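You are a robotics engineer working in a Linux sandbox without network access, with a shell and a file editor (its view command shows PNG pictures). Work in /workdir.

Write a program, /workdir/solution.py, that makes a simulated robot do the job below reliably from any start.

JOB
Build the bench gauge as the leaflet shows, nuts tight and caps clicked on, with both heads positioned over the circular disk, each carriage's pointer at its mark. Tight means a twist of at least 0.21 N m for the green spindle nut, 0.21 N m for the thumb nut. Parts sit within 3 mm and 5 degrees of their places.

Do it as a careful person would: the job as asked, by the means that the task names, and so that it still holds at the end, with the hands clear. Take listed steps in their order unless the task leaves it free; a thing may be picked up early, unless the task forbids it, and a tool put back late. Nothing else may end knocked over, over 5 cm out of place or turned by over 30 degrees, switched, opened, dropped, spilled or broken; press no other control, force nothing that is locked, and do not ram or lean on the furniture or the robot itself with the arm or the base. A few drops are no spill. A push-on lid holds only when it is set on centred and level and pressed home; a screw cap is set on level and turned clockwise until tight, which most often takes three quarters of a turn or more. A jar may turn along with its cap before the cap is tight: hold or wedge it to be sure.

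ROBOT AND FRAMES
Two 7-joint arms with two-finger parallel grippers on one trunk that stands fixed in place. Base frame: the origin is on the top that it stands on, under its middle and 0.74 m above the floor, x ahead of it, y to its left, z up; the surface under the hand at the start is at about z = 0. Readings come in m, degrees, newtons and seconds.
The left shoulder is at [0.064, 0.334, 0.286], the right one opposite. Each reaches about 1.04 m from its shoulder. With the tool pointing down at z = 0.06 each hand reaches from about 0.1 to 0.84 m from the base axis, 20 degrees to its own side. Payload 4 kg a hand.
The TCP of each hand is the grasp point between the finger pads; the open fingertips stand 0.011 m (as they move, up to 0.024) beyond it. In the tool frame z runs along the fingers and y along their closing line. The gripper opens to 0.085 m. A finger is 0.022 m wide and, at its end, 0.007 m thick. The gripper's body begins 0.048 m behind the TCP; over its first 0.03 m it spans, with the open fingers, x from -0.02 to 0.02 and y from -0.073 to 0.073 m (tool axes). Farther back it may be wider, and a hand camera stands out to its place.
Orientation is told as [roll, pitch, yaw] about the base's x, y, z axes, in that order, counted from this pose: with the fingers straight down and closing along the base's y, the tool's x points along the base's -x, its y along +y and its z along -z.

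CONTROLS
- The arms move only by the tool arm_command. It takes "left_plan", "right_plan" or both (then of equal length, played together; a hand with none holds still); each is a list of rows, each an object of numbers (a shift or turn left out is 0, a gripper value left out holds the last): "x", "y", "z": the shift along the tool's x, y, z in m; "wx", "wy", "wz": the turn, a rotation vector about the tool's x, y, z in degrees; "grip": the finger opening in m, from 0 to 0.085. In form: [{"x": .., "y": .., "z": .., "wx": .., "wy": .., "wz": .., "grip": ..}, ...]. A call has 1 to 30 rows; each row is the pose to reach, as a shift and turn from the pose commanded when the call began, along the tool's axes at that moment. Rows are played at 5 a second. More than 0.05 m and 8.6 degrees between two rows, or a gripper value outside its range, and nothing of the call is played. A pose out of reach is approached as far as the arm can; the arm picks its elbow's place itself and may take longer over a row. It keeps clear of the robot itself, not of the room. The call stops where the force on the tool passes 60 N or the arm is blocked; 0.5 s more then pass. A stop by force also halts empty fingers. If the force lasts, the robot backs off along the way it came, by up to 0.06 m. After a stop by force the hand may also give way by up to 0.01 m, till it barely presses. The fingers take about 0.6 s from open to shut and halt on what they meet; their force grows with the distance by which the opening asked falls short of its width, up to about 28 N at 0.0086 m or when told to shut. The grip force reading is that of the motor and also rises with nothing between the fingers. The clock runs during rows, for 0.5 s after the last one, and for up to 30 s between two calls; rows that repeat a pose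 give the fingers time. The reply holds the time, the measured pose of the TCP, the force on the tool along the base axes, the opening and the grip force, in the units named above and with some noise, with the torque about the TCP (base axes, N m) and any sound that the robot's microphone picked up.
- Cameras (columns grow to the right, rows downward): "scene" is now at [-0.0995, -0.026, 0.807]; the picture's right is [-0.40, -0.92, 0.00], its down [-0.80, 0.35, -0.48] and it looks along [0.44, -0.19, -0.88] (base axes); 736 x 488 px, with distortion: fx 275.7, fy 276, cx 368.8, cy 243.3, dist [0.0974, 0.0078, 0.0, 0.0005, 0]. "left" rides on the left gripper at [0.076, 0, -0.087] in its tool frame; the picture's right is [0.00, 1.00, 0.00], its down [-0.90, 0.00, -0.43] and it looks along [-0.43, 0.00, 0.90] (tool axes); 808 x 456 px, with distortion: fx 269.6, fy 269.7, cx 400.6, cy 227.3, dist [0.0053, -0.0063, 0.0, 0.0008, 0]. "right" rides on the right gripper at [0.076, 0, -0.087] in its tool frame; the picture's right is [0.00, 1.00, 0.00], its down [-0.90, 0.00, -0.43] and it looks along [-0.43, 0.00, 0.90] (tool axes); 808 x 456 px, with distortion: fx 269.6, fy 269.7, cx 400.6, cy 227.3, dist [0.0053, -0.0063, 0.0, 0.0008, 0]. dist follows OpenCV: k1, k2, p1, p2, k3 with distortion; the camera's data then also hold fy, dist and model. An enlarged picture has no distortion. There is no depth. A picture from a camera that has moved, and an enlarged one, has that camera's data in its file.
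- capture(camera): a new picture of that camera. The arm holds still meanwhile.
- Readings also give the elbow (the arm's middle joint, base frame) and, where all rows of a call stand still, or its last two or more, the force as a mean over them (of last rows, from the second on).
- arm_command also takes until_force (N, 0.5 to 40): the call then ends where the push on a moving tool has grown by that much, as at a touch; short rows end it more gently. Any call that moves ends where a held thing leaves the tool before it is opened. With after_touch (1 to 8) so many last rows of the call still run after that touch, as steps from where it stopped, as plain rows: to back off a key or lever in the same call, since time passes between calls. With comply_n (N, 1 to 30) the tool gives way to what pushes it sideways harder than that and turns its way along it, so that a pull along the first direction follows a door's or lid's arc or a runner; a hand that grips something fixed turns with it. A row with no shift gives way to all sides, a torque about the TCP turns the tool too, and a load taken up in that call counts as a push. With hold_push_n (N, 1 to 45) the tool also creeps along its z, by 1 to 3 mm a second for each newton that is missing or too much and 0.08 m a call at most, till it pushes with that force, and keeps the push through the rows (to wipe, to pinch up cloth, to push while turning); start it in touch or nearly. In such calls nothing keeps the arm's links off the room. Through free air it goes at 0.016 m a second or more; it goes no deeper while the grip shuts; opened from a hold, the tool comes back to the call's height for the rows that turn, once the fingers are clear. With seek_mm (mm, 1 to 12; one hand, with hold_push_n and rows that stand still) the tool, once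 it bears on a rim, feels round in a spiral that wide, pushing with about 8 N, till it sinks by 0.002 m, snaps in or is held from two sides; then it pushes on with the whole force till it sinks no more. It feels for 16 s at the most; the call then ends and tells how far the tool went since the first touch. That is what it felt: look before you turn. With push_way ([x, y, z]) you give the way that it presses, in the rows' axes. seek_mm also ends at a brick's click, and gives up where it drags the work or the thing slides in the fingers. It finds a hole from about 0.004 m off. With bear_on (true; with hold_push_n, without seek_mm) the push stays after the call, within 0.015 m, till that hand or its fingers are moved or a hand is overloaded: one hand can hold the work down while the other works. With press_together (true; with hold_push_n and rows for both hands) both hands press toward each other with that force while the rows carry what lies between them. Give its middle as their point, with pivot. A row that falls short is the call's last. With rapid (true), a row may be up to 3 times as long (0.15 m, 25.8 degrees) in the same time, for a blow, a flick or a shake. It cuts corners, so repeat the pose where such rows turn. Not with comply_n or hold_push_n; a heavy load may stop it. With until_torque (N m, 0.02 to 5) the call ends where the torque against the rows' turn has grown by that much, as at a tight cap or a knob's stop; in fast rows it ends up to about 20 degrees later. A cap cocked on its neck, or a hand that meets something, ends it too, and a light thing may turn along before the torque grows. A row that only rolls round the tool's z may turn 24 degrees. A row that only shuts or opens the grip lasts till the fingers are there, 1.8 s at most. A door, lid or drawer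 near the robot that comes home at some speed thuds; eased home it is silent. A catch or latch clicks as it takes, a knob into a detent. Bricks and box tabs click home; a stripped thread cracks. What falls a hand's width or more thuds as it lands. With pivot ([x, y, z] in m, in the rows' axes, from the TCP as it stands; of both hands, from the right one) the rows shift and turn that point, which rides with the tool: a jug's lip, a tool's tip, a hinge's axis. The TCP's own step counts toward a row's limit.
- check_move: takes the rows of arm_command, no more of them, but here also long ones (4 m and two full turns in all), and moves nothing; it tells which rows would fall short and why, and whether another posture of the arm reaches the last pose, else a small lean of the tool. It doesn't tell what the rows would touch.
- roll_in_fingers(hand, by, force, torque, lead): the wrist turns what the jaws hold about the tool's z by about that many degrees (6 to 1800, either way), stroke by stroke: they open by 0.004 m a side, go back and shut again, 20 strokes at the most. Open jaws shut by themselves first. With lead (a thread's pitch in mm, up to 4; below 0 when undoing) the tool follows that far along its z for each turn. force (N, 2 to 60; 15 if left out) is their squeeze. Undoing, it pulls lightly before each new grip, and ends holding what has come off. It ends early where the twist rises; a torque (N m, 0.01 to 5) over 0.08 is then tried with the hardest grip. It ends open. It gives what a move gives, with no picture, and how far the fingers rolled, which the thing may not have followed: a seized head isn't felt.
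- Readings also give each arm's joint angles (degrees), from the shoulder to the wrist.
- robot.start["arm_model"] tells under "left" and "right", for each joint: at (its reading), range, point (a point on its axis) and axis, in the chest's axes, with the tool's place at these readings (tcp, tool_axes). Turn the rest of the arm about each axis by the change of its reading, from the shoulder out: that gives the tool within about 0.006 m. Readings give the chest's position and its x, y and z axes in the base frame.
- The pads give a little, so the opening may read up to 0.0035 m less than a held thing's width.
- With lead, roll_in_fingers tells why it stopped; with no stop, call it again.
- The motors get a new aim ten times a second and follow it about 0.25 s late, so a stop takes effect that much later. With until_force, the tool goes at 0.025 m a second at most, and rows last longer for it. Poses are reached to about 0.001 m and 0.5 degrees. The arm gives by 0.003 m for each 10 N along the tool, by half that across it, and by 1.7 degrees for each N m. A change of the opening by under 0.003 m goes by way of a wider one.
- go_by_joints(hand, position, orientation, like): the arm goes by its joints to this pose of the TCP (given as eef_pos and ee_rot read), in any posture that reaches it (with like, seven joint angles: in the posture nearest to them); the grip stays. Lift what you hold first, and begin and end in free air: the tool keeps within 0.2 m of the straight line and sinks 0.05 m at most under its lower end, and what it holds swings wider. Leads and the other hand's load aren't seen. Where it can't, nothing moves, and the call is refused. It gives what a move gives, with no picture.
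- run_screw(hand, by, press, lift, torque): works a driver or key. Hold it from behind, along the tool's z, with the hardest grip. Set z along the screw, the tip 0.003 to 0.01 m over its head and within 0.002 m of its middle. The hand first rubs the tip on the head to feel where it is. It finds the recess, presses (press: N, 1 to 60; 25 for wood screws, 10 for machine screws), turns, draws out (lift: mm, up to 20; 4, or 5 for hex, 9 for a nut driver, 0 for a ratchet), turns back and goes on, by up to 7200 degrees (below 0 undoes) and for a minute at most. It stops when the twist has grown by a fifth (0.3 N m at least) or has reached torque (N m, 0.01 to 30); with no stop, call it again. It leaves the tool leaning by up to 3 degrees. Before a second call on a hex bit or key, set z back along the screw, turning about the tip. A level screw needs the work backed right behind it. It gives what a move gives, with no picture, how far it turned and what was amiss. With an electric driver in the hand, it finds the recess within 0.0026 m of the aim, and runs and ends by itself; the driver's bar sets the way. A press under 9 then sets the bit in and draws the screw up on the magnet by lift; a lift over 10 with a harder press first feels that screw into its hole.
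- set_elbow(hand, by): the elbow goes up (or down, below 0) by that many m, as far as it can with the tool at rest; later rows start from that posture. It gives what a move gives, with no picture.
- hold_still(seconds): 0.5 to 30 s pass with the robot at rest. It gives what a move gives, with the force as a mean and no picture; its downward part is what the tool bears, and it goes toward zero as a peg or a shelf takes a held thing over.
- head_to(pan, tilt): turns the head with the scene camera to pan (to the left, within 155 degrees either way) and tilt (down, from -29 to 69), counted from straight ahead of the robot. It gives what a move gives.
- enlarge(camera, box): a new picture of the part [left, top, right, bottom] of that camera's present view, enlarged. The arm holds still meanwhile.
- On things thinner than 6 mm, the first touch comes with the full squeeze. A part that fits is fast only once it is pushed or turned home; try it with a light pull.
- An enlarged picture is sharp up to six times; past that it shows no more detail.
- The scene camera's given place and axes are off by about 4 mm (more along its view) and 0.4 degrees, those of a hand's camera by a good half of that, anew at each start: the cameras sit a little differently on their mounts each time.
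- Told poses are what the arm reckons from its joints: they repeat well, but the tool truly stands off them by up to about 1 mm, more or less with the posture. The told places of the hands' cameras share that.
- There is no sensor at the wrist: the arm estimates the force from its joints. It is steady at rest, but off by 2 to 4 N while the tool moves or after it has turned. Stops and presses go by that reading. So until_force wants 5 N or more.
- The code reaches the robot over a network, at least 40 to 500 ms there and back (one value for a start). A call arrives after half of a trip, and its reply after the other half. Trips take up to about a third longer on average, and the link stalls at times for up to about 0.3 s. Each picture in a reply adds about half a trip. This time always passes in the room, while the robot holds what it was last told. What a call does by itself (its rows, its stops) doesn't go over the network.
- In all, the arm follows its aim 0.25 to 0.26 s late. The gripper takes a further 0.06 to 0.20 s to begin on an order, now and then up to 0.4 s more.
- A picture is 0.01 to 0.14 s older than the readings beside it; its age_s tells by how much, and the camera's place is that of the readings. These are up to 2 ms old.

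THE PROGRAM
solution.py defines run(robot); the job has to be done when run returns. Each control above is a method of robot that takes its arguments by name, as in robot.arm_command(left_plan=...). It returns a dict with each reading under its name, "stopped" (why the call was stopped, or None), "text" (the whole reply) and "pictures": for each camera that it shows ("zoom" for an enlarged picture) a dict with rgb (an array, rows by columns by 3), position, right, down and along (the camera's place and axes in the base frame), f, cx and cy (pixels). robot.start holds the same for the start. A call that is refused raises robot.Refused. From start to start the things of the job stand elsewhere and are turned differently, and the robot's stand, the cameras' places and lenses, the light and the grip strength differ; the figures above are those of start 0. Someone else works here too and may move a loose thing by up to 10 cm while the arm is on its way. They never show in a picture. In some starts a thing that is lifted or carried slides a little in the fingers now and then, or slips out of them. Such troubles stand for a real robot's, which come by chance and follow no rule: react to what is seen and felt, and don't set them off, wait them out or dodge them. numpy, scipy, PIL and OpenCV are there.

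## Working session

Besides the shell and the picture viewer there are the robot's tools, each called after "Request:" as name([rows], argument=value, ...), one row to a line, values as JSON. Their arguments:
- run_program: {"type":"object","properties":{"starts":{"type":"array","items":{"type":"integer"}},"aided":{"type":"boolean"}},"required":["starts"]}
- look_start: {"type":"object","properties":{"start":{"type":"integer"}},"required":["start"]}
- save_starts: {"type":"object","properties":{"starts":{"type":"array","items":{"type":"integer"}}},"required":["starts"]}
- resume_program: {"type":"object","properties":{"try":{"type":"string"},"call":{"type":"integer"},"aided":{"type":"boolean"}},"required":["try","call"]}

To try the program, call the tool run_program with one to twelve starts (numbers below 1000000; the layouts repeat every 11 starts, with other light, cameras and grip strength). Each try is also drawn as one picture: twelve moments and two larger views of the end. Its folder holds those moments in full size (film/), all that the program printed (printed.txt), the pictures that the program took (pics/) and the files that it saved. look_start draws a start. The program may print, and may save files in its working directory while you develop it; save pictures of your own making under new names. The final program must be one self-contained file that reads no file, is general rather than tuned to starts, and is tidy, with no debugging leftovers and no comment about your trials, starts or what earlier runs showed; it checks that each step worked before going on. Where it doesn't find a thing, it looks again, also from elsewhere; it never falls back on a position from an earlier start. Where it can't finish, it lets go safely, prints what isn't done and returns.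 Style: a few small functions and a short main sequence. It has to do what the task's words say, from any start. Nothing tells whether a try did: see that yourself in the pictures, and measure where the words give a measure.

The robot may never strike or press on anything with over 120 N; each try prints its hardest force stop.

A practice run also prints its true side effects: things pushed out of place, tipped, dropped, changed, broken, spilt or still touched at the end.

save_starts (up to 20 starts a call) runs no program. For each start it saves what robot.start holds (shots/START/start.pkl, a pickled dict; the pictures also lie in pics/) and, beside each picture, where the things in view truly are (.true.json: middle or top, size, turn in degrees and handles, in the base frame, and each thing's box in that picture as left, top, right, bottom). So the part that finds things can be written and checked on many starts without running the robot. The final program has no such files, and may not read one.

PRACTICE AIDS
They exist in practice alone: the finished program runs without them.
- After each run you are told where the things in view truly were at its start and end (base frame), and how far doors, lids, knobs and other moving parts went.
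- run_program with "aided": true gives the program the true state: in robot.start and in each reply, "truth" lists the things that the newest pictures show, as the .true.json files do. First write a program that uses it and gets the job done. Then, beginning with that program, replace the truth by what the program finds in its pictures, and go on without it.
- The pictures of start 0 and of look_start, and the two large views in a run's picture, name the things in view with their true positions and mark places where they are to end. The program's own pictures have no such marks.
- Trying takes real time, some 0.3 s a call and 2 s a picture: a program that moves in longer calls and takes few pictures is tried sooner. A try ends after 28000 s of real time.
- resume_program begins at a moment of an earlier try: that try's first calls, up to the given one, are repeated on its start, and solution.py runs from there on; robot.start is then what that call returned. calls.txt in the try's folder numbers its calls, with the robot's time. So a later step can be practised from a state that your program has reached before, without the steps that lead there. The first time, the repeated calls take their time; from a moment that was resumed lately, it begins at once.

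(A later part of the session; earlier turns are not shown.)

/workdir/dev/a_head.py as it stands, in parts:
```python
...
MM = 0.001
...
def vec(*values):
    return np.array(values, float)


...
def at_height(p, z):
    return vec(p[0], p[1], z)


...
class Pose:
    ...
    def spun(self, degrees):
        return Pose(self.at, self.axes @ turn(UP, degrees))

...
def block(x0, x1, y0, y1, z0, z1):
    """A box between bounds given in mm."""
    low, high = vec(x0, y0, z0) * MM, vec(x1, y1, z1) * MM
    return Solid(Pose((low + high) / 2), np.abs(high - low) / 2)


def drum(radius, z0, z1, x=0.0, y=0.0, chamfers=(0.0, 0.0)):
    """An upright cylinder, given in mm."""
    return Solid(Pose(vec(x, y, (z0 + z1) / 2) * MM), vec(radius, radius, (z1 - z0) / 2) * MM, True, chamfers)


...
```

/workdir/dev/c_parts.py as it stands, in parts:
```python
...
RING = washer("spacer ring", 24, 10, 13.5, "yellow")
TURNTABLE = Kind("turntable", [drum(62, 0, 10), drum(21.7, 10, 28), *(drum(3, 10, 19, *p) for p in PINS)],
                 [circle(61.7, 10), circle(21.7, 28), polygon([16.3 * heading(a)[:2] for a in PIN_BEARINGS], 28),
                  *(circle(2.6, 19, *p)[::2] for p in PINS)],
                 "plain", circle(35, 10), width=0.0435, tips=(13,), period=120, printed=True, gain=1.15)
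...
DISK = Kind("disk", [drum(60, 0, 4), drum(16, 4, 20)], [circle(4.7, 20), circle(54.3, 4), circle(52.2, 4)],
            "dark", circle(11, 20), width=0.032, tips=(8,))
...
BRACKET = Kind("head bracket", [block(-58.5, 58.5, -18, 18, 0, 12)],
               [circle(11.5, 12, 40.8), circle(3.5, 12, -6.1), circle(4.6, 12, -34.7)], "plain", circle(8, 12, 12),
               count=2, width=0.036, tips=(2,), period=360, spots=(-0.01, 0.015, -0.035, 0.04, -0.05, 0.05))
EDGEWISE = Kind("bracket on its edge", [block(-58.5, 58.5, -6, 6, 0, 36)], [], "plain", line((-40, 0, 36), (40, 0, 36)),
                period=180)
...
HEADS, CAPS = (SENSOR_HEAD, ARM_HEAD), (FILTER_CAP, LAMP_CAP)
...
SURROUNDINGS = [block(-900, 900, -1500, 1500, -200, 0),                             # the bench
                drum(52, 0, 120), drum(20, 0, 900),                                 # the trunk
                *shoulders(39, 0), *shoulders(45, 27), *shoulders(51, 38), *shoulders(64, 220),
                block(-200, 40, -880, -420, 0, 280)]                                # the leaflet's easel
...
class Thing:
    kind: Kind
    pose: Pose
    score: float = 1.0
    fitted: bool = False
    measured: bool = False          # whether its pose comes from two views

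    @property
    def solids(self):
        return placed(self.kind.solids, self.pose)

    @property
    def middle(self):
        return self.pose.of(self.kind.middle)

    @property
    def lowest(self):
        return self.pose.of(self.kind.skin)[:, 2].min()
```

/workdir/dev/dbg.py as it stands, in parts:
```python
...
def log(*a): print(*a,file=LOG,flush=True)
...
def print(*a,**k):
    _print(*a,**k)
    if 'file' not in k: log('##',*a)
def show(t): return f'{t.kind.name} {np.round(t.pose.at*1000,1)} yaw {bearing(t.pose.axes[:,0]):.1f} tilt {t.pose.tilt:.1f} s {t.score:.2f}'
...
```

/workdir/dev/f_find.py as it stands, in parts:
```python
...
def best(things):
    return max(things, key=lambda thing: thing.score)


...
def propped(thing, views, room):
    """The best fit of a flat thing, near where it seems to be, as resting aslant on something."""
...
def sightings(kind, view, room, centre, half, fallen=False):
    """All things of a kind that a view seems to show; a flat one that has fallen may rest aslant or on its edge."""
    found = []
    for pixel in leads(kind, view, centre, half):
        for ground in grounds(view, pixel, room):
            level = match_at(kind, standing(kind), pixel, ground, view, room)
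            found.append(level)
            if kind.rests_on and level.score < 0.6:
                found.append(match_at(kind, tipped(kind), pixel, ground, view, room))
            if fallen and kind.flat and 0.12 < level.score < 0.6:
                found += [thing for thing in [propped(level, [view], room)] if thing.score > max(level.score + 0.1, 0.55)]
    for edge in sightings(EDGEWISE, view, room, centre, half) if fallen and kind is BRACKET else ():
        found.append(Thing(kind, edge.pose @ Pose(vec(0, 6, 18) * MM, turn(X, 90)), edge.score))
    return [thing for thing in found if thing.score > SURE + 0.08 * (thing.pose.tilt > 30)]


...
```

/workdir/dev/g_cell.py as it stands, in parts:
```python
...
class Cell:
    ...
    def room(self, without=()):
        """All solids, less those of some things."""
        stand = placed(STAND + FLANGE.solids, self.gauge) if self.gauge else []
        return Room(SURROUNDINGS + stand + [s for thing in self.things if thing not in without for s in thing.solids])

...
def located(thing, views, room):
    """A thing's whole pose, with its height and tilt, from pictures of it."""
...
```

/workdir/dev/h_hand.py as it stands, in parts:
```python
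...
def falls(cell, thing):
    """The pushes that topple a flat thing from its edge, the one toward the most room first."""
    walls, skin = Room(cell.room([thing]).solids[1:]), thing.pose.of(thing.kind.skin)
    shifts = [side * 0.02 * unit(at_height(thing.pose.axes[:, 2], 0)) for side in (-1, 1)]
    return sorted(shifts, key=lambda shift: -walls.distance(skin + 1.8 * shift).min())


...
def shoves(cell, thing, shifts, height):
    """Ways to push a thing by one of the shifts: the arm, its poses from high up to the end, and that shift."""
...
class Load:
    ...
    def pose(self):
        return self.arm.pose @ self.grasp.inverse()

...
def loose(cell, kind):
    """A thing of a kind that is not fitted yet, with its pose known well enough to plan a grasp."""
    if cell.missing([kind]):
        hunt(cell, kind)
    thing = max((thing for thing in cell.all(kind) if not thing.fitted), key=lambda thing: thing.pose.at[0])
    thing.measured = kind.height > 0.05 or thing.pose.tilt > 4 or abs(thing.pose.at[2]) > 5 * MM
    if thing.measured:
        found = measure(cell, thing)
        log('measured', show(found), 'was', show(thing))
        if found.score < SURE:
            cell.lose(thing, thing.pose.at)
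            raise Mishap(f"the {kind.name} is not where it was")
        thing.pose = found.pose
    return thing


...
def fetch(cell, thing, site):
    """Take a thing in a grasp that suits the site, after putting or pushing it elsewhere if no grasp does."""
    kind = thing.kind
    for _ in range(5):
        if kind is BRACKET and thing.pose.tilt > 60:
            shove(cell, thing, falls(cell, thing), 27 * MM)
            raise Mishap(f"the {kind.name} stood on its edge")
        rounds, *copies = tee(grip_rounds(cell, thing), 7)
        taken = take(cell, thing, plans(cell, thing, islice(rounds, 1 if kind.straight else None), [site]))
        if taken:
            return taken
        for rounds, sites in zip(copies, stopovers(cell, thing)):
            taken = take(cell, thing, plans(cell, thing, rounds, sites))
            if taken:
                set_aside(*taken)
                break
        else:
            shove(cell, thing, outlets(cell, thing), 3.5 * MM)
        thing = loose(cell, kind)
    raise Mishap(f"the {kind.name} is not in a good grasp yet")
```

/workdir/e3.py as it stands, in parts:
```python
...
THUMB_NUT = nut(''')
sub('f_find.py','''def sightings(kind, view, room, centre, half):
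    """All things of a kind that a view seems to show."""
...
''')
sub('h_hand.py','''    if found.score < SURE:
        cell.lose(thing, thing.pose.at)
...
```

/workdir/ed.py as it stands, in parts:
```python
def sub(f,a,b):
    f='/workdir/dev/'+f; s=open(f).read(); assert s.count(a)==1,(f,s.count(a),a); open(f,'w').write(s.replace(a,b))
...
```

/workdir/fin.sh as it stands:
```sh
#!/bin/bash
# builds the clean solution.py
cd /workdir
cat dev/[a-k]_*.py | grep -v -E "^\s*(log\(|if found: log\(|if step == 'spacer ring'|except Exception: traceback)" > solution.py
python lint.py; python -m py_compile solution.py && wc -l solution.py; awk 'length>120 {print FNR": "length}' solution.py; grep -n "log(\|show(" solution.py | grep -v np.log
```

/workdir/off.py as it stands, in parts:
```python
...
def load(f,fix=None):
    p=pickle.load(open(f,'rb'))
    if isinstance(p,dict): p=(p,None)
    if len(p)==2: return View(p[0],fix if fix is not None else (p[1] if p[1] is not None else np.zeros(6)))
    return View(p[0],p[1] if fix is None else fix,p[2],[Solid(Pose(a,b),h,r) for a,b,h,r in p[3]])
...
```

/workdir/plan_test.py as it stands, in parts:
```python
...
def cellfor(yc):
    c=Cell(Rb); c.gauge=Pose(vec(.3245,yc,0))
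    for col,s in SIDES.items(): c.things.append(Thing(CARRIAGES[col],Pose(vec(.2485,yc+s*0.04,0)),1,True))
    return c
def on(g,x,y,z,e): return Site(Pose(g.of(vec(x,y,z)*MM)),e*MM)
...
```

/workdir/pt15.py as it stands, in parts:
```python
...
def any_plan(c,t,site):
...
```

```bash
cd /workdir; cat dev/i_job.py; cat pt15.py p1.py; cat plan_test.py | head -60
```

```text
# ---------------------------------------------------------------- the steps of the leaflet

PITCH = 1.25                            # of the studs' thread, in mm
TIGHT = 0.21                            # N m
STROKE = 72                             # the wrist rolls so far to either side of its middle


def slide_on(load, site):
    """Lower a thing till it is home, feeling for the way in where it stops short."""
    load.lower(site)
    for _ in range(2):
        if site.short(load.pose) > 1.5 * MM:
            load.feel()
    log('short', load.kind.name, (load.pose.at - site.pose.at) / MM)
    if site.short(load.pose) > max(site.entry - 4 * MM, 1.5 * MM):
        load.arm.go([above(site, load.grasp)], step=0.01)
        raise Mishap(f"the {load.kind.name} did not go on")


def rolls(begin, end):
    return [{"wz": float(angle)} for angle in np.linspace(begin, end, int(abs(end - begin) / 23) + 2)[1:]]


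def spin_down(load, site, depth):
    """Run a nut down its stud by light strokes of the wrist, each about the stud's own axis."""
    arm, width = load.arm, load.width
    centre = Pose(at_height(site.pose.at, arm.aim.at[2]), tool(bearing(-arm.aim.axes[:, 0])))
    back = arm.reading("joint angles")[6] - STROKE
    begin, end, sunk = 0.0, max(back + 2 * STROKE, 48.0), 0.0
    arm.go([arm.aim + -1 * MM * UP])
    while sunk < depth:
        stroke = float(end - begin)
        rows = [*rolls(0, stroke), {"wz": stroke, "grip": width + LET_GO}, *rolls(stroke, back - begin)]
        if arm.play(rows)["stopped"]:
            return arm.reaim()
        sunk += stroke / 360 * PITCH * MM
        arm.reaim(arm.aim.spun(back - begin))
        arm.go([centre.spun(back) + -sunk * UP])
        arm.grip(width - 4.5 * MM)
        begin, end = back, back + 2 * STROKE


def screw_on(load, site):
    """Set a nut on its stud and turn it till it is tight."""
    arm, name = load.arm, load.kind.name
    if not site.holds(load.pose) and (np.hypot(*load.grasp.inverse().at[:2]) > 1.2 * MM or load.grasp.tilt < 177):
        raise Mishap(f"the {name} sits askew in the fingers")
    load.lower(site, force=6)
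    log('short', name, site.short(load.pose) / MM)
    if not site.holds(load.pose):
        load.feel(8)
    if not site.holds(load.pose):
        raise Mishap(f"the {name} did not go on")
    load.fast = True
    spin_down(load, site, site.short(load.pose) - 1.2 * MM)
    for torque in (*[TIGHT + 0.07] * 3, *[TIGHT + 0.02] * 3):
        reply = arm.call("roll_in_fingers", hand=arm.side, by=400, force=15, torque=torque, lead=PITCH)
        arm.reaim()
        arm.go([Pose(at_height(site.pose.at, (site.pose @ load.grasp).at[2]), tool(bearing(-arm.aim.axes[:, 0])))])
        if "rose to the torque" in reply["text"]:
            log('short', name, site.short(load.pose) / MM)
            return nip_up(arm)
    raise Mishap(f"the {name} did not come tight")


def nip_up(arm):
    """A last slow stroke with the hardest grip, till the fingers slip on the nut."""
    if arm.reading("joint angles")[6] < -100:
        arm.go([arm.aim.spun(-60)])
    arm.grip(0)
    arm.follow([arm.aim.spun(24)], swing=3.0)


def click_on(load, site):
    """Set a cap on its pin and press it till it clicks."""
    arm = load.arm
    arm.heard.clear()
    load.lower(site, force=6)
    log('short', load.kind.name, site.short(load.pose) / MM)
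    if site.short(load.pose) > 5 * MM:
        load.feel(8)
    if site.short(load.pose) > 5 * MM:
        arm.go([above(site, load.grasp)], step=0.01)
        raise Mishap(f"the {load.kind.name} did not go on")
    load.fast, touch = True, arm.aim
    for depth, force in ((0.009, 28), (0.013, 34), (0.016, 40)):
        arm.follow([touch + -depth * UP], step=0.002, until_force=force)
        arm.go([Pose(at_height(touch.at, arm.pose.at[2] - 1 * MM), touch.axes)], step=0.004)
        log('short', load.kind.name, site.short(load.pose) / MM, arm.heard)
        if last_noise(arm) == "snap":
            return
    if site.short(load.pose) > 1.5 * MM:
        raise Mishap(f"the {load.kind.name} did not click on")


def last_noise(arm):
    """The last that was heard of a cap's catch: "snap" as it takes, "pop" as it comes off."""
    return ([None] + [word for noise in arm.heard for word in re.findall("snap|pop", noise)])[-1]


def seated(thing, site):
    pose, period = thing.pose, thing.kind.period
    turned = period and wrap(bearing(pose.axes[:, 0]) - bearing(site.pose.axes[:, 0]), period)
    return site.holds(pose) and abs(site.short(pose)) < 2.2 * MM and max(pose.tilt, abs(turned)) < 4.5


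def confirm(cell, arm, thing, site):
    """Look whether a thing that was let go of sits in its place; a second view settles any doubt."""
    if thing.kind in CAPS and last_noise(arm) == "pop":
        raise Mishap(f"the {thing.kind.name} came loose again")
    thing.pose = site.pose
    found, view = close_look(cell, arm, thing)
    log('confirm', show(found), (found.pose.at - site.pose.at) / MM)
    if found.score < SURE or apart(found.pose.at, site.pose.at) > 1.2 * MM:
        found = measure(cell, thing, [view])
        log('confirm2', show(found), (found.pose.at - site.pose.at) / MM)
    if found.score < SURE:
        cell.lose(thing, site.pose.at)
        raise Mishap(f"the {thing.kind.name} did not stay in its place")
    thing.pose = found.pose
    if not seated(thing, site):
        raise Mishap(f"the {thing.kind.name} does not sit right")


def site_on(cell, base, place, entry):
    """A level site at a place, given in mm, on a thing; one that can shift is looked at anew."""
    kind = base.kind
    view = kind is not FLANGE and cell.view(base.middle, 0.13, 0.04 + 2 * kind.radius)
    found = view and match(kind, [base.pose], view, cell.room([base]), 0.008)
    if found: log('base', show(found), (found.pose.at - base.pose.at) / MM)
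    if found and found.score > SURE:
        base.pose = found.pose
    return Site(Pose(base.pose.of(vec(*place) * MM)).spun(bearing(base.pose.axes[:, 0])), entry * MM)


def fit_part(cell, kind, base, place, entry, fasten=slide_on):
    """Fetch a part, fit it on another and check it; tries again after a mishap."""
    cell.grips.clear()
    for attempt in range(16):
        load = None
        try:
            if attempt in (6, 11):
                look_again(cell)
            site, thing = site_on(cell, base, place, entry), loose(cell, kind)
            if fasten is not slide_on or not seated(thing, site):
                load, site = fetch(cell, thing, site)
                if not site.holds(load.pose) and not load.carry(site):
                    raise Mishap(f"the {kind.name} sits askew in the fingers")
                fasten(load, site)
                load.release()
                arm, thing, load = load.arm, load.thing, None
                confirm(cell, arm, thing, site)
            thing.fitted = True
            thing.pose = Pose(at_height(thing.pose.at, site.pose.at[2])).spun(bearing(thing.pose.axes[:, 0]))
            return thing
        except Mishap as mishap:
            print(mishap)
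            if load and load.fast:
                load.release()
            elif load:
                get_rid_of(load)
    raise Failed(f"the {kind.name} could not be fitted")


def pointer_error(cell, colour):
    """How far a carriage has to go along the rail to its mark; notes where the carriage is."""
    carriage, = cell.all(CARRIAGES[colour])
    rail = Pose(cell.gauge.of(vec(RAIL, 0.04 * SIDES[colour], 0)), cell.gauge.axes)
    eyes = []
    for _ in range(3):
        point = (rail.of(vec(-0.05, 0, 0.15)) + carriage.pose.of(vec(0, 0, 0.15))) / 2
        view = cell.view(point + 0.03 * UP, 0.09, 0.12 + apart(rail.at, carriage.pose.at), unlike=eyes)
        if view is None:
            break
        eyes.append(view.origin)
        room = cell.room([carriage])
        mark = match(MARKS[colour], [rail], view, room, 0.03)
        found = match(carriage.kind, [Pose(carriage.pose.at, rail.axes)], view, room, 0.01)
        found = fit(carriage.kind, Pose(found.pose.at, rail.axes), [view], room, SLIDES)
        log('pointer', show(mark), show(found))
        if min(mark.score, found.score) > SURE:
            carriage.pose = found.pose
            return (mark.pose.at - found.pose.at) @ rail.axes[:, 1]
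    raise Failed(f"the {colour} carriage and its mark were not seen")


def push_carriage(cell, carriage, distance):
    """Grip a carriage by its sides and slide it along the rail."""
    kind, room, shift = carriage.kind, cell.room([carriage]), distance * cell.gauge.axes[:, 1]
    opening = kind.width + 0.012
    for arm, yaw in product(cell.arms.values(), (180, 0)):
        grip = carriage.pose @ Pose(vec(0.022, 0, kind.tips[0] * MM + tip_reach(kind.width)), tool(yaw))
        way = ascent(arm, grip.backed(0.05), opening, room)
        if way and passable(arm, [grip.backed(0.05), grip, grip + shift, (grip + shift).backed(0.05)], opening, room):
            break
    else:
        raise Failed(f"the {kind.name} is out of reach")
    cell.travel(arm, way[::-1], opening)
    arm.go([grip], step=0.008, until_force=10)
    arm.settle(grip)
    arm.grip(0)
    arm.follow([grip + shift], step=0.008, until_force=25)
    lag = ((grip + shift).at - arm.pose.at) @ unit(shift)
    if 0.3 * MM < lag < 4 * MM:
        arm.play([arm.row(arm.aim + lag * unit(shift))])
    carriage.pose = carriage.pose + (arm.pose.at - grip.at) @ unit(shift) * unit(shift)
    arm.grip(opening)
    arm.reaim()
    arm.go([arm.aim.backed(0.06)], step=0.03)


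def set_carriage(cell, colour, tolerance=0.9 * MM):
    carriage, = cell.all(CARRIAGES[colour])
    for _ in range(5):
        error = pointer_error(cell, colour)
        if abs(error) < tolerance:
            return carriage
        try:
            push_carriage(cell, carriage, error)
        except Mishap as mishap:
            print(mishap)
        tolerance += 0.2 * MM
    raise Failed(f"the {colour} carriage's pointer is not at its mark")


def build(cell):
    """The leaflet's steps in their order; yields the name of each before it is done."""
    take_stock(cell)
    spindle = Thing(FLANGE, cell.gauge.spun(180))
    yield "spacer ring"
    fit_part(cell, RING, spindle, (0, 0, 40), 78)
    yield "turntable"
    turntable = fit_part(cell, TURNTABLE, spindle, (0, 0, 50), 68)
    yield "disk rests"
    for pin in PINS:
        fit_part(cell, REST, turntable, (*pin, 10), 9)
    yield "disk"
    fit_part(cell, DISK, spindle, (0, 0, 78), 40)
    yield "clamp collar"
    fit_part(cell, COLLAR, spindle, (0, 0, 98), 20)
    yield "spindle nut"
    fit_part(cell, GREEN_NUT, spindle, (0, 0, 108), 11, screw_on)
    yield "carriages"
    carriages = [set_carriage(cell, colour) for colour in SIDES]
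    yield "brackets"
    brackets = [fit_part(cell, BRACKET, carriage, (34.7, 0, 154), 21) for carriage in carriages]
    yield "thumb nuts"
    for colour, bracket in zip(SIDES, brackets):
        fit_part(cell, THUMB_NUT, bracket, (-34.7, 0, 12), 11, screw_on)
        set_carriage(cell, colour, 1.2 * MM)
    yield "heads"
    heads = [fit_part(cell, kind, bracket, (40.8, 0, -50), 62) for kind, bracket in zip(HEADS, brackets)]
    yield "caps"
    for kind, head in zip(CAPS, heads):
        fit_part(cell, kind, head, (0, 0, head.kind.height / MM - PEG), PEG + 1, click_on)
    yield "last check of the pointers"
    for colour in SIDES:
        set_carriage(cell, colour, 1.5 * MM)


def run(robot):
    cell, step = Cell(robot), "finding the parts"
    try:
        for step in build(cell):
            print("Next:", step)
            log('=====', step, cell.arms['right'].reply['t'], round(time.time() - T0))
            if step == 'spacer ring': [log(show(t)) for t in cell.things]
        print("The gauge is built.")
    except (Failed, Mishap) as trouble:
        print(f"Not done: {step} and all that follows, because {trouble}.")
    except Exception: traceback.print_exc(file=LOG); print('EXC')
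    for arm in cell.arms.values():
        try:
            cell.park(arm)
        except Mishap as mishap:
            print(mishap)
exec(open('plan_test.py').read().split("if __name__")[0])
def any_plan(c,t,site):
    t0=time.time(); r,*cp=tee(grip_rounds(c,t),7); how='direct'
    p=next(plans(c,t,islice(r,1 if t.kind.straight else None),[site]),None)
    if not p:
        for j,(r,s) in enumerate(zip(cp,stopovers(c,t))):
            p=next(plans(c,t,r,s),None); how=f'stop{j}'
            if p: break
    info=''
    if p:
        g=p.grip; tip=tip_reach(t.kind.width); fwd=unit(at_height(g.axes[:,2],0)+1e-9*X)
        cs=g.of(np.array([[-.011,0,tip],[.011,0,tip]]))-at_height(t.middle,0); info=np.round(np.c_[cs@fwd,cs[:,2]]*1000,1).tolist()
    print(t.kind.name,np.round(t.pose.at*1000),round(t.pose.tilt),p and (how,p.arm.side,round(180-p.grasp.tilt),'site tilt',round(p.site.pose.tilt),round(p.site.pose.at[2]*1000,1),round(p.opening,3)),info,round(time.time()-t0,1),flush=True)
if __name__=='__main__':
  for k,x,y,hx,hy in ((THUMB_NUT,235,210,201,239),(THUMB_NUT,222,223,201,239),(THUMB_NUT,205,221,193,244),(GREEN_NUT,450,-100,193,244),(LAMP_CAP,450,-100,193,244),(REST,450,-100,193,244),(THUMB_NUT,146,-127,193,244),(THUMB_NUT,170,-220,193,244),(REST,152,-256,193,244),(GREEN_NUT,415,-220,193,244)):
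    c=cellfor(-0.22); t=Thing(k,Pose(vec(x,y,k.height/MM)*MM,turn(Y,180))); c.things+=[t,Thing(SENSOR_HEAD,Pose(vec(hx,hy,0)*MM)),Thing(ARM_HEAD,Pose(vec(130,125,0)*MM)),Thing(RACK,Pose(vec(0.185,0.11,0)).spun(90))]
    any_plan(c,t,on(c.gauge,-76,-42,166,11))
exec(open('plan_test.py').read().split("if __name__")[0])
def V(d,n): return load(f'runs/{d}/v{n:03d}.pkl')
def centre(d,n): return pickle.load(open(f'runs/{d}/v{n:03d}.pkl','rb'))[4]
ims=[]
for d,yc,kind,ns in (('034_start1',-.22,RING,(26,27)),('034_start2',-.27,DISK,(105,106,107)),('034_start6',-.22,TURNTABLE,(29,30))):
    c=cellfor(yc); room=c.room()
    for n in ns:
        v=V(d,n); p=centre(d,n); t0=time.time()
        for px in leads(kind,v,at_height(p,0),0.2 if n not in (27,30) else 0.03):
            s=match_at(kind,standing(kind),px,0,v,room); t1=time.time(); q=propped(s,[v],room)
            print(d,n,show(s),'->',show(q),np.round(q.pose.of(kind.height/2*UP)*1000),round(time.time()-t1,1))
exec(open('off.py').read())
def show(t): return f'{t.kind.name} {np.round(t.pose.at*1000,1)} yaw {bearing(t.pose.axes[:,0]):.1f} tilt {t.pose.tilt:.1f} s {t.score:.2f}'
log=print
NAMES={'brass spacer ring':RING,'small turntable':TURNTABLE,'disk rest':REST,'small circular disk':DISK,'clamp collar':COLLAR,'green spindle nut':GREEN_NUT,'head bracket':BRACKET,'thumb nut':THUMB_NUT,'small sensor head':SENSOR_HEAD,'small arm head':ARM_HEAD,'filter cap':FILTER_CAP,'lamp cap':LAMP_CAP}
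class Rb: start=pickle.load(open('/workdir/shots/0/start.pkl','rb'))
def cellfor(yc):
    c=Cell(Rb); c.gauge=Pose(vec(.3245,yc,0))
    for col,s in SIDES.items(): c.things.append(Thing(CARRIAGES[col],Pose(vec(.2485,yc+s*0.04,0)),1,True))
    return c
def on(g,x,y,z,e): return Site(Pose(g.of(vec(x,y,z)*MM)),e*MM)
def tr(kind,x,y,yaw,yc,site,tilt=0):
    c=cellfor(yc)
    foot=dict(kind.rests_on).get(tilt,0)
    t=Thing(kind,Pose(vec(x,y,foot),turn(UP,yaw)@turn(Y,tilt))); c.things.append(t)
    if kind is REST:
        for k in c.things[:2]: k.pose=k.pose+np.sign(k.pose.at[1]-yc)*0.095*Y
    g=c.gauge; s={'rest':on(g,-48.5,0,60,9),'br':on(g,-41.3,-40,155,20),'nut':on(g,-76,-40,167,10),'head':on(g,0,-40,105,62),'cap':on(g,0,-40,205,10)}[site]
    t0=time.time(); p=next(plans(c,t,[s],kind.straight),None); how='direct'
    if p is None: p=next(plans(c,t,free_sites(c,t,t.pose.at)),None); how='reloc'
    if p is None and kind.rests_on: p=next(plans(c,t,free_sites(c,t,t.pose.at,kind.rests_on[0][0],0.011)),None); how='lay'
    if p is None: print(kind.name,x,y,'NONE',round(time.time()-t0,1)); return
    g=p.grip; e=p.site.pose@p.grasp
    print(kind.name,x,y,how,p.arm.side,'lean',round(180-p.grasp.tilt),'grasp',np.round(p.grasp.at*1000),'yaw',round(bearing(g.axes[:,1])-90),'->',round(bearing(e.axes[:,1])-90),round(p.opening,3),'skew',p.skew.at[1].round(3),round(p.skew.tilt),'gap',round(1000*c.room().distance(g.of(hand_points(round(p.opening,3))[1])).min()),'legs',len(p.approach),len(p.way),round(time.time()-t0,1))
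if __name__=='__main__':
  for a in [(.138,-.385,90,-.22),(.131,-.166,84,-.22),(.131,-.166,264,-.22)]: tr(BRACKET,*a,'br')
  for a in [(.083,-.247,0,-.22),(.152,-.256,0,-.27),(.084,-.404,0,-.27),(.145,-.262,0,-.22),(.096,-.241,0,-.22)]: tr(REST,*a,'rest')
  tr(THUMB_NUT,.146,-.127,0,-.22,'nut');tr(THUMB_NUT,.453,.233,0,-.17,'nut');tr(THUMB_NUT,.152,-.042,0,-.22,'nut')
  tr(SENSOR_HEAD,.247,.256,140,-.22,'head',78.3)
  tr(REST,.4,-.5,30,-.22,'rest',90);tr(REST,.4,-.5,30,-.22,'rest',180);tr(LAMP_CAP,.45,-.3,30,-.22,'cap',90)
```

```bash
cd /workdir; cat > e4.py <<'EOF'
from ed import sub
sub('dev/c_parts.py',"""                drum(52, 0, 120), drum(20, 0, 900),                                 # the trunk
""","""                drum(52, 0, 120), drum(20, 0, 900), block(-120, 75, -31, 33, 70, 97),  # the trunk
""")
EOF
cat ed.py; python e4.py; cat off.py; ./fin.sh; cat > p8.py <<'EOF'
exec(open('pt15.py').read().split("if __name__=='__main__':")[0])
def V(d,n): return load(f'runs/{d}/v{n:03d}.pkl')
def centre(d,n): return pickle.load(open(f'runs/{d}/v{n:03d}.pkl','rb'))[4]
c=cellfor(-.22); room=c.room()
for n in (77,78,79):
    v=V('034_start10',n); p=centre('034_start10',n); t0=time.time()
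    print(n,np.round(p*1000),[show(t) for t in sightings(BRACKET,v,room,at_height(p,0),0.2,True)],round(time.time()-t0,1),flush=True)
EOF
python p8.py; grep -n "bracket" runs/034_start10/log.txt | tail -20
```

```text
def sub(f,a,b):
    f='/workdir/dev/'+f; s=open(f).read(); assert s.count(a)==1,(f,s.count(a),a); open(f,'w').write(s.replace(a,b))
def swap(f,start,end,new):
    f='/workdir/dev/'+f; s=open(f).read(); assert s.count(start)==1,(f,s.count(start),start); i=s.index(start); j=s.index(end,i+1) if end else len(s); open(f,'w').write(s[:i]+new+s[j:])
import pickle,glob,sys,time,json
src=''.join(open(f).read() for f in sorted(glob.glob('/workdir/dev/[a-k]_*.py')))
exec(src)
np.set_printoptions(precision=4, suppress=True, linewidth=200)
def load(f,fix=None):
    p=pickle.load(open(f,'rb'))
    if isinstance(p,dict): p=(p,None)
    if len(p)==2: return View(p[0],fix if fix is not None else (p[1] if p[1] is not None else np.zeros(6)))
    return View(p[0],p[1] if fix is None else fix,p[2],[Solid(Pose(a,b),h,r) for a,b,h,r in p[3]])
def draw(v,outline,img=None,col=(255,0,255)):
    im=cv2.convertScaleAbs(v.rgb[:,:,::-1].copy(),alpha=min(2.5,235/np.percentile(v.rgb,99))) if img is None else img
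    for u in v.pixel(outline[:,:3]):
        if np.abs(u).max()<2000: cv2.circle(im,(int(u[0]*16),int(u[1]*16)),16,col,-1,cv2.LINE_AA,4)
    return im
from mont import mont
2180 solution.py
1040: 122
77 [ 241. -451.   -0.] ['head bracket [ 235.  -479.9   18. ] yaw 19.8 tilt 90.0 s 0.64'] 8.2
78 [ 241. -451.   -0.] ['head bracket [ 386.7 -429.9    0. ] yaw -160.4 tilt 0.0 s 0.44', 'head bracket [ 235.8 -479.3   18. ] yaw 19.8 tilt 90.0 s 0.59'] 7.6
79 [ 241. -451.   -0.] ['head bracket [ 235.2 -479.7   18. ] yaw 20.0 tilt 90.0 s 0.66'] 8.1
545:take head bracket [ 118.4 -460.3    0. ] yaw 96.0 tilt 0.0 s 0.66 was head bracket [ 118.4 -460.     0. ] yaw 96.1 tilt 0.0 s 0.71 right lean 15 0.049999999999999996
553:inhand head bracket [(0.7, array([-0., -0., -0.]), 0.0), (0.75, array([-0.7, -0. ,  0.5]), -0.4)]
565:take head bracket [ 219.5 -579.1    0. ] yaw 134.6 tilt 0.0 s 0.73 was head bracket [ 220.  -579.9    0. ] yaw 135.0 tilt 0.0 s 0.71 right lean 0 0.049999999999999996
578:## DROPPED head bracket at [ 247. -444.  230.]
623:## no grasp was found for the head bracket
659:## no grasp was found for the head bracket
695:## no grasp was found for the head bracket
748:## no grasp was found for the head bracket
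797:## no grasp was found for the head bracket
847:## no grasp was found for the head bracket
857:## no grasp was found for the head bracket
885:## no grasp was found for the head bracket
946:## the head bracket is not where it was
996:## no grasp was found for the head bracket
1029:## no grasp was found for the head bracket
1065:## no grasp was found for the head bracket
1118:## no grasp was found for the head bracket
1258:measured head bracket [ 229.5 -348.7  128.8] yaw -89.9 tilt 4.2 s 0.30 was head bracket [ 228.5 -345.8  149.8] yaw -89.8 tilt 0.0 s 0.47
1259:## the head bracket is not where it was
1260:## Not done: brackets and all that follows, because the head bracket could not be fitted.Traceback (most recent call last):
  File "/workdir/e4.py", line 2, in <module>
    sub('dev/c_parts.py',"""                drum(52, 0, 120), drum(20, 0, 900),                                 # the trunk
    ~~~^^^^^^^^^^^^^^^^^^^^^^^^^^^^^^^^^^^^^^^^^^^^^^^^^^^^^^^^^^^^^^^^^^^^^^^^^^^^^^^^^^^^^^^^^^^^^^^^^^^^^^^^^^^^^^^^^^^^
    ""","""                drum(52, 0, 120), drum(20, 0, 900), block(-120, 75, -31, 33, 70, 97),  # the trunk
    ^^^^^^^^^^^^^^^^^^^^^^^^^^^^^^^^^^^^^^^^^^^^^^^^^^^^^^^^^^^^^^^^^^^^^^^^^^^^^^^^^^^^^^^^^^^^^^^^^^^^^^^^^
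    """)
    ^^^^
  File "/workdir/ed.py", line 2, in sub
    f='/workdir/dev/'+f; s=open(f).read(); assert s.count(a)==1,(f,s.count(a),a); open(f,'w').write(s.replace(a,b))
                           ~~~~^^^
FileNotFoundError: [Errno 2] No such file or directory: '/workdir/dev/dev/c_parts.py'
```

```bash
cd /workdir; sed -i "s#'dev/c_parts.py'#'c_parts.py'#" e4.py; python e4.py; cat > e5.py <<'EOF'
from ed import sub
sub('f_find.py',"""                found += [thing for thing in [propped(level, [view], room)] if thing.score > max(level.score + 0.1, 0.55)]
""","""                aslant = propped(level, [view], room)
                found += [aslant] * (aslant.score > max(level.score + 0.1, 0.55))
""")
sub('c_parts.py',"""                drum(52, 0, 120), drum(20, 0, 900), block(-120, 75, -31, 33, 70, 97),  # the trunk
""","""                drum(52, 0, 120), drum(20, 0, 900),                                 # the trunk
                block(-120, 75, -31, 33, 70, 97),                                   # the plate on its foot
""")
EOF
python e5.py; ./fin.sh; cat > p9.py <<'EOF'
exec(open('pt15.py').read().split("if __name__=='__main__':")[0])
def V(d,n): return load(f'runs/{d}/v{n:03d}.pkl')
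def centre(d,n): return pickle.load(open(f'runs/{d}/v{n:03d}.pkl','rb'))[4]
c=cellfor(-.22); room=c.room()
vs=[V('034_start10',n) for n in (77,78,79)]
t=max(sightings(BRACKET,vs[0],room,vec(.241,-.451,0),0.2,True),key=lambda t:t.score)
t0=time.time(); f=located(t,vs[:2],room); print(show(f),f.middle,time.time()-t0)
c.things.append(f); print(falls(c,f))
for arm,way,shift in islice(shoves(c,f,falls(c,f),27*MM),3): print(arm.side,[np.round(p.at*1000) for p in way],round(180-way[-1].tilt),shift,time.time()-t0)
for d,yc,kind,ns,site in (('034_start1',-.22,RING,(26,27),(0,0,40,78)),('034_start2',-.27,DISK,(105,106,107),(0,0,78,40)),('034_start6',-.22,TURNTABLE,(29,30),(0,0,50,68))):
    c=cellfor(yc); room=c.room(); vs=[V(d,n) for n in ns]; p=centre(d,ns[0]); t0=time.time()
    ss=sightings(kind,vs[0],room,at_height(p,0),0.2,True); print([show(s) for s in ss],round(time.time()-t0,1))
    if not ss: continue
    f=located(best(ss),vs[:2],room); print(show(f),round(time.time()-t0,1)); c.things.append(f)
    any_plan(c,f,on(c.gauge.spun(180),*site))
EOF
python p9.py
```

```text
2182 solution.pyTraceback (most recent call last):
  File "/workdir/p9.py", line 6, in <module>
    t=max(sightings(BRACKET,vs[0],room,vec(.241,-.451,0),0.2,True),key=lambda t:t.score)
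          ~~~~~~~~~^^^^^^^^^^^^^^^^^^^^^^^^^^^^^^^^^^^^^^^^^^^^^^^
  File "<string>", line 1042, in sightings
TypeError: can't multiply sequence by non-int of type 'numpy.bool'
```

```bash
cd /workdir; cat > e5.py <<'EOF'
from ed import sub
sub('f_find.py',"""                found += [aslant] * (aslant.score > max(level.score + 0.1, 0.55))
""","""                found += [aslant] if aslant.score > max(level.score + 0.1, 0.55) else []
""")
EOF
python e5.py; ./fin.sh; python p9.py
```

```text
2182 solution.py
head bracket [ 233.1 -474.9   21.6] yaw 19.7 tilt 107.7 s 0.43 [ 0.237  -0.4856  0.018 ] 0.8411047458648682
[array([ 0.0068, -0.0188,  0.    ]), array([-0.0068,  0.0188, -0.    ])]
right [array([ 235., -446.,  300.]), array([ 235., -446.,   54.]), array([ 235., -446.,   54.]), array([ 243., -468.,   54.])] 45 [ 0.0068 -0.0188  0.    ] 2.498460292816162
right [array([ 252., -513.,  300.]), array([ 252., -513.,   54.]), array([ 252., -513.,   54.]), array([ 244., -490.,   54.])] 39 [-0.0068  0.0188 -0.    ] 4.017803430557251
['spacer ring [ 348.8 -437.8    0. ] yaw 0.0 tilt 0.0 s 0.72'] 0.3
spacer ring [ 349.4 -438.6    7.8] yaw 0.6 tilt 13.4 s 0.62 1.1
spacer ring [ 349. -439.    8.] 13 ('direct', 'right', 15, 'site tilt', 0, np.float64(40.0), 0.062) [[9.9, 10.0], [-6.6, 9.3]] 1.3
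['disk [ 446.1 -125.5   16. ] yaw 0.7 tilt 16.5 s 0.72'] 1.6
disk [ 446.  -125.6   16.3] yaw 0.7 tilt 16.5 s 0.70 2.5
disk [ 446. -126.   16.] 17 ('direct', 'right', 0, 'site tilt', 0, np.float64(78.0), 0.046) [[13.6, 27.0], [-6.8, 20.9]] 2.7
['turntable [ 446.8 -375.5    0. ] yaw 44.5 tilt 0.0 s 0.45', 'turntable [ 435.9 -373.4   16.8] yaw 44.3 tilt 18.2 s 0.70', 'turntable [ 435.8 -373.3   17.1] yaw 44.2 tilt 18.3 s 0.70'] 4.1
turntable [ 435.  -372.8   18.4] yaw 44.3 tilt 17.6 s 0.73 5.1
turntable [ 435. -373.   18.] 18 ('direct', 'right', 0, 'site tilt', 0, np.float64(50.0), 0.057) [[7.1, 33.3], [-8.9, 28.2]] 3.1
```

```bash
cd /workdir; cat > e5.py <<'EOF'
from ed import sub
sub('c_parts.py',"""    @property
    def lowest(self):
""","""    @property
    def on_edge(self):
        return self.kind is BRACKET and self.pose.tilt > 60

    @property
    def lowest(self):
""")
sub('h_hand.py',"""    thing.measured = kind.height > 0.05 or thing.pose.tilt > 4 or abs(thing.pose.at[2]) > 5 * MM
""","""    thing.measured = (kind in HEADS or thing.pose.tilt > 4 or abs(thing.pose.at[2]) > 5 * MM) and not thing.on_edge
""")
sub('h_hand.py',"if kind is BRACKET and thing.pose.tilt > 60:","if thing.on_edge:")
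EOF
python e5.py; ./fin.sh; cat dev/dbg.py; ls runs | grep 034; cat > p10.py <<'EOF'
exec(open('pt15.py').read().split("if __name__=='__main__':")[0])
import re
def V(d,n): return load(f'runs/{d}/v{n:03d}.pkl')
def centre(d,n): return pickle.load(open(f'runs/{d}/v{n:03d}.pkl','rb'))[4]
for d in sys.argv[1:]:
    txt=open(f'runs/{d}/log.txt').read()
    m=re.findall(r'flange flange \[\s*([-\d.]+)\s+([-\d.]+)',txt); yc=float(m[0][1])/1000
    c=cellfor(yc); room=c.room()
    for n in range(0,26):
        v=V(d,n); p=centre(d,n)
        if abs(p[2])>1e-6: continue
        ss=sightings(EDGEWISE,v,room,p,0.27)
        print(d,round(yc,2),n,np.round(p*1000),[(np.round(s.pose.at*1000).tolist(),round(s.score,2)) for s in ss],flush=True)
EOF
(python p10.py 034_start1 034_start2 034_start3 034_start4 034_start5 > o1.txt 2>&1 &  python p10.py 034_start6 034_start7 034_start8 034_start9 034_start10 > o2.txt 2>&1; wait); cat o1.txt o2.txt | grep -v '\[\]$'; cat o1.txt o2.txt | wc -l
```

```text
2186 solution.py


import pickle, time, traceback
np.set_printoptions(precision=4, suppress=True, linewidth=200)
N=[0]; T0=time.time()
_look=Arm.look
def look(self,point,span):
    v=_look(self,point,span); N[0]+=1
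    pickle.dump((v.picture,self.fix,self.bias,[(s.pose.at,s.pose.axes,s.half,s.round) for s in v.hand],point,(self.pose.at,self.pose.axes),self.reply.get('truth')),open(f'v{N[0]:03d}.pkl','wb'))
    return v
Arm.look=look
LOG=open('log.txt','w')
def log(*a): print(*a,file=LOG,flush=True)
_call=Arm.call
NC=[0]
def call(self,control,**a):
    NC[0]+=1
    try: r=_call(self,control,**a)
    except Exception as e:
        log(NC[0],self.side,control,'REFUSED',e); raise
    s=self.side
    if control=='hold_still' and a['seconds']==0.5: pass
    elif control=='enlarge': log(NC[0],s[0],'look',N[0]+1)
    elif control=='check_move': log(NC[0],s[0],'check',r['text'][:200])
    else:
        extra=[l for l in r['text'].split('\n') if not l.startswith(('t:','left_','right_','chest','head pan')) and 'joints allow' not in l and not l.startswith(('hardest','stops so'))]
        log(NC[0],s[0],control[:5],{k:v for k,v in a.items() if k in('until_force','hold_push_n','seek_mm','by')} or '','t',r['t'],np.round(self.pose.at*1000,1),r[s+'_ee_rot'],'F',r[s+'_wrist_force'],'w',r[s+'_grip_width'],'j3',r[s+'_joint angles'][2],'j7',r[s+'_joint angles'][6],'ex',r[s+'_elbow'][0],'tz',r[s+'_ft_torque'][2],[l.replace('; the commanded pose is now the measured one','').replace(' changed by as much as was asked; the commanded pose now lies on the row\'s line, as far along as the tool got','') for l in extra] or '')
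    return r
Arm.call=call
_print=print
def print(*a,**k):
    _print(*a,**k)
    if 'file' not in k: log('##',*a)
def show(t): return f'{t.kind.name} {np.round(t.pose.at*1000,1)} yaw {bearing(t.pose.axes[:,0]):.1f} tilt {t.pose.tilt:.1f} s {t.score:.2f}'
_ls=least_squares
def least_squares(f,x,**k):
    r=_ls(f,x,**k); log('calib',r.x*1000,np.round(r.fun[:-7],1)); return r
034_start0
034_start1
034_start10
034_start2
034_start3
034_start4
034_start5
034_start6
034_start7
034_start8
Traceback (most recent call last):
  File "/workdir/p10.py", line 10, in <module>
    v=V(d,n); p=centre(d,n)
  File "/workdir/p10.py", line 3, in V
    def V(d,n): return load(f'runs/{d}/v{n:03d}.pkl')
                       ~~~~^^^^^^^^^^^^^^^^^^^^^^^^^^
  File "<string>", line 6, in load
FileNotFoundError: [Errno 2] No such file or directory: 'runs/034_start1/v000.pkl'
Traceback (most recent call last):
  File "/workdir/p10.py", line 10, in <module>
    v=V(d,n); p=centre(d,n)
  File "/workdir/p10.py", line 3, in V
    def V(d,n): return load(f'runs/{d}/v{n:03d}.pkl')
                       ~~~~^^^^^^^^^^^^^^^^^^^^^^^^^^
  File "<string>", line 6, in load
FileNotFoundError: [Errno 2] No such file or directory: 'runs/034_start6/v000.pkl'
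16
```

```bash
cd /workdir; sed -i 's/range(0,26)/range(2,26)/' p10.py; (python p10.py 034_start1 034_start2 034_start3 034_start4 034_start5 > o1.txt 2>&1 &  python p10.py 034_start6 034_start7 034_start8 034_start0 034_start10 > o2.txt 2>&1; wait); cat o1.txt o2.txt | grep -v '\[\]$'; cat o1.txt o2.txt | wc -l
```

```text
034_start1 -0.22 9 [ 420. -300.    0.] [([271.0, -259.0, 140.0], 0.49)]
034_start1 -0.22 21 [420.  60.   0.] [([351.0, -13.0, 0.0], 0.48)]
034_start2 -0.27 10 [ 400. -600.    0.] [([369.0, -747.0, -0.0], 0.43)]
034_start3 -0.22 9 [ 420. -300.    0.] [([340.0, -411.0, 0.0], 0.46)]
034_start3 -0.22 24 [170. 100.   0.] [([16.0, 327.0, 0.0], 0.47)]
034_start4 -0.22 10 [ 400. -600.    0.] [([418.0, -664.0, -0.0], 0.59)]
034_start4 -0.22 13 [  80. -170.    0.] [([66.0, -193.0, 0.0], 0.4)]
034_start4 -0.22 21 [420.  60.   0.] [([351.0, -14.0, -0.0], 0.43), ([240.0, 84.0, -0.0], 0.46)]
034_start5 -0.22 11 [ 170. -600.    0.] [([18.0, -599.0, -0.0], np.float64(0.4))]
034_start5 -0.22 13 [  80. -170.    0.] [([217.0, -215.0, 140.0], 0.5), ([114.0, -135.0, 0.0], np.float64(0.5))]
034_start5 -0.22 21 [420.  60.   0.] [([238.0, 86.0, -0.0], 0.44)]
034_start6 -0.22 9 [ 420. -300.    0.] [([251.0, -259.0, 140.0], 0.43)]
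034_start6 -0.22 21 [420.  60.   0.] [([350.0, -14.0, 0.0], 0.45)]
034_start7 -0.22 11 [ 170. -600.    0.] [([193.0, -579.0, -0.0], 0.57)]
034_start7 -0.22 13 [  80. -170.    0.] [([113.0, -207.0, -0.0], 0.5), ([12.0, -244.0, 0.0], 0.46), ([113.0, -207.0, -0.0], 0.5)]
034_start7 -0.22 21 [420.  60.   0.] [([350.0, -13.0, -0.0], 0.54), ([238.0, 107.0, -0.0], 0.47)]
034_start8 -0.22 9 [ 420. -300.    0.] [([309.0, -412.0, -0.0], 0.4), ([313.0, -408.0, 7.0], 0.42), ([254.0, -263.0, 140.0], 0.43)]
034_start8 -0.22 10 [ 400. -600.    0.] [([220.0, -578.0, -0.0], 0.49), ([212.0, -622.0, 0.0], 0.4)]
034_start8 -0.22 11 [ 170. -600.    0.] [([196.0, -616.0, 0.0], 0.45)]
034_start8 -0.22 13 [  80. -170.    0.] [([116.0, -164.0, -0.0], 0.7), ([138.0, -166.0, -0.0], 0.42), ([203.0, -306.0, 0.0], 0.6)]
034_start8 -0.22 21 [420.  60.   0.] [([350.0, -13.0, -0.0], 0.46)]
034_start0 -0.17 9 [ 420. -300.    0.] [([340.0, -363.0, -0.0], 0.54), ([268.0, -222.0, 140.0], 0.41), ([297.0, -363.0, -0.0], 0.51), ([300.0, -361.0, 7.0], 0.51)]
034_start0 -0.17 10 [ 400. -600.    0.] [([349.0, -382.0, -0.0], np.float64(0.45))]
034_start0 -0.17 11 [ 170. -600.    0.] [([144.0, -459.0, -0.0], 0.48)]
034_start0 -0.17 12 [ 110. -380.    0.] [([227.0, -238.0, 140.0], 0.47)]
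034_start0 -0.17 13 [  80. -170.    0.] [([213.0, -207.0, 140.0], 0.65)]
034_start0 -0.17 21 [420.  60.   0.] [([350.0, 32.0, 0.0], 0.46)]
034_start10 -0.22 10 [ 420. -300.    0.] [([268.0, -259.0, 140.0], 0.54)]
034_start10 -0.22 22 [420.  60.   0.] [([349.0, -13.0, 0.0], 0.53)]
034_start10 -0.22 23 [170. 100.   0.] [([258.0, -11.0, 7.0], 0.42)]
74
```

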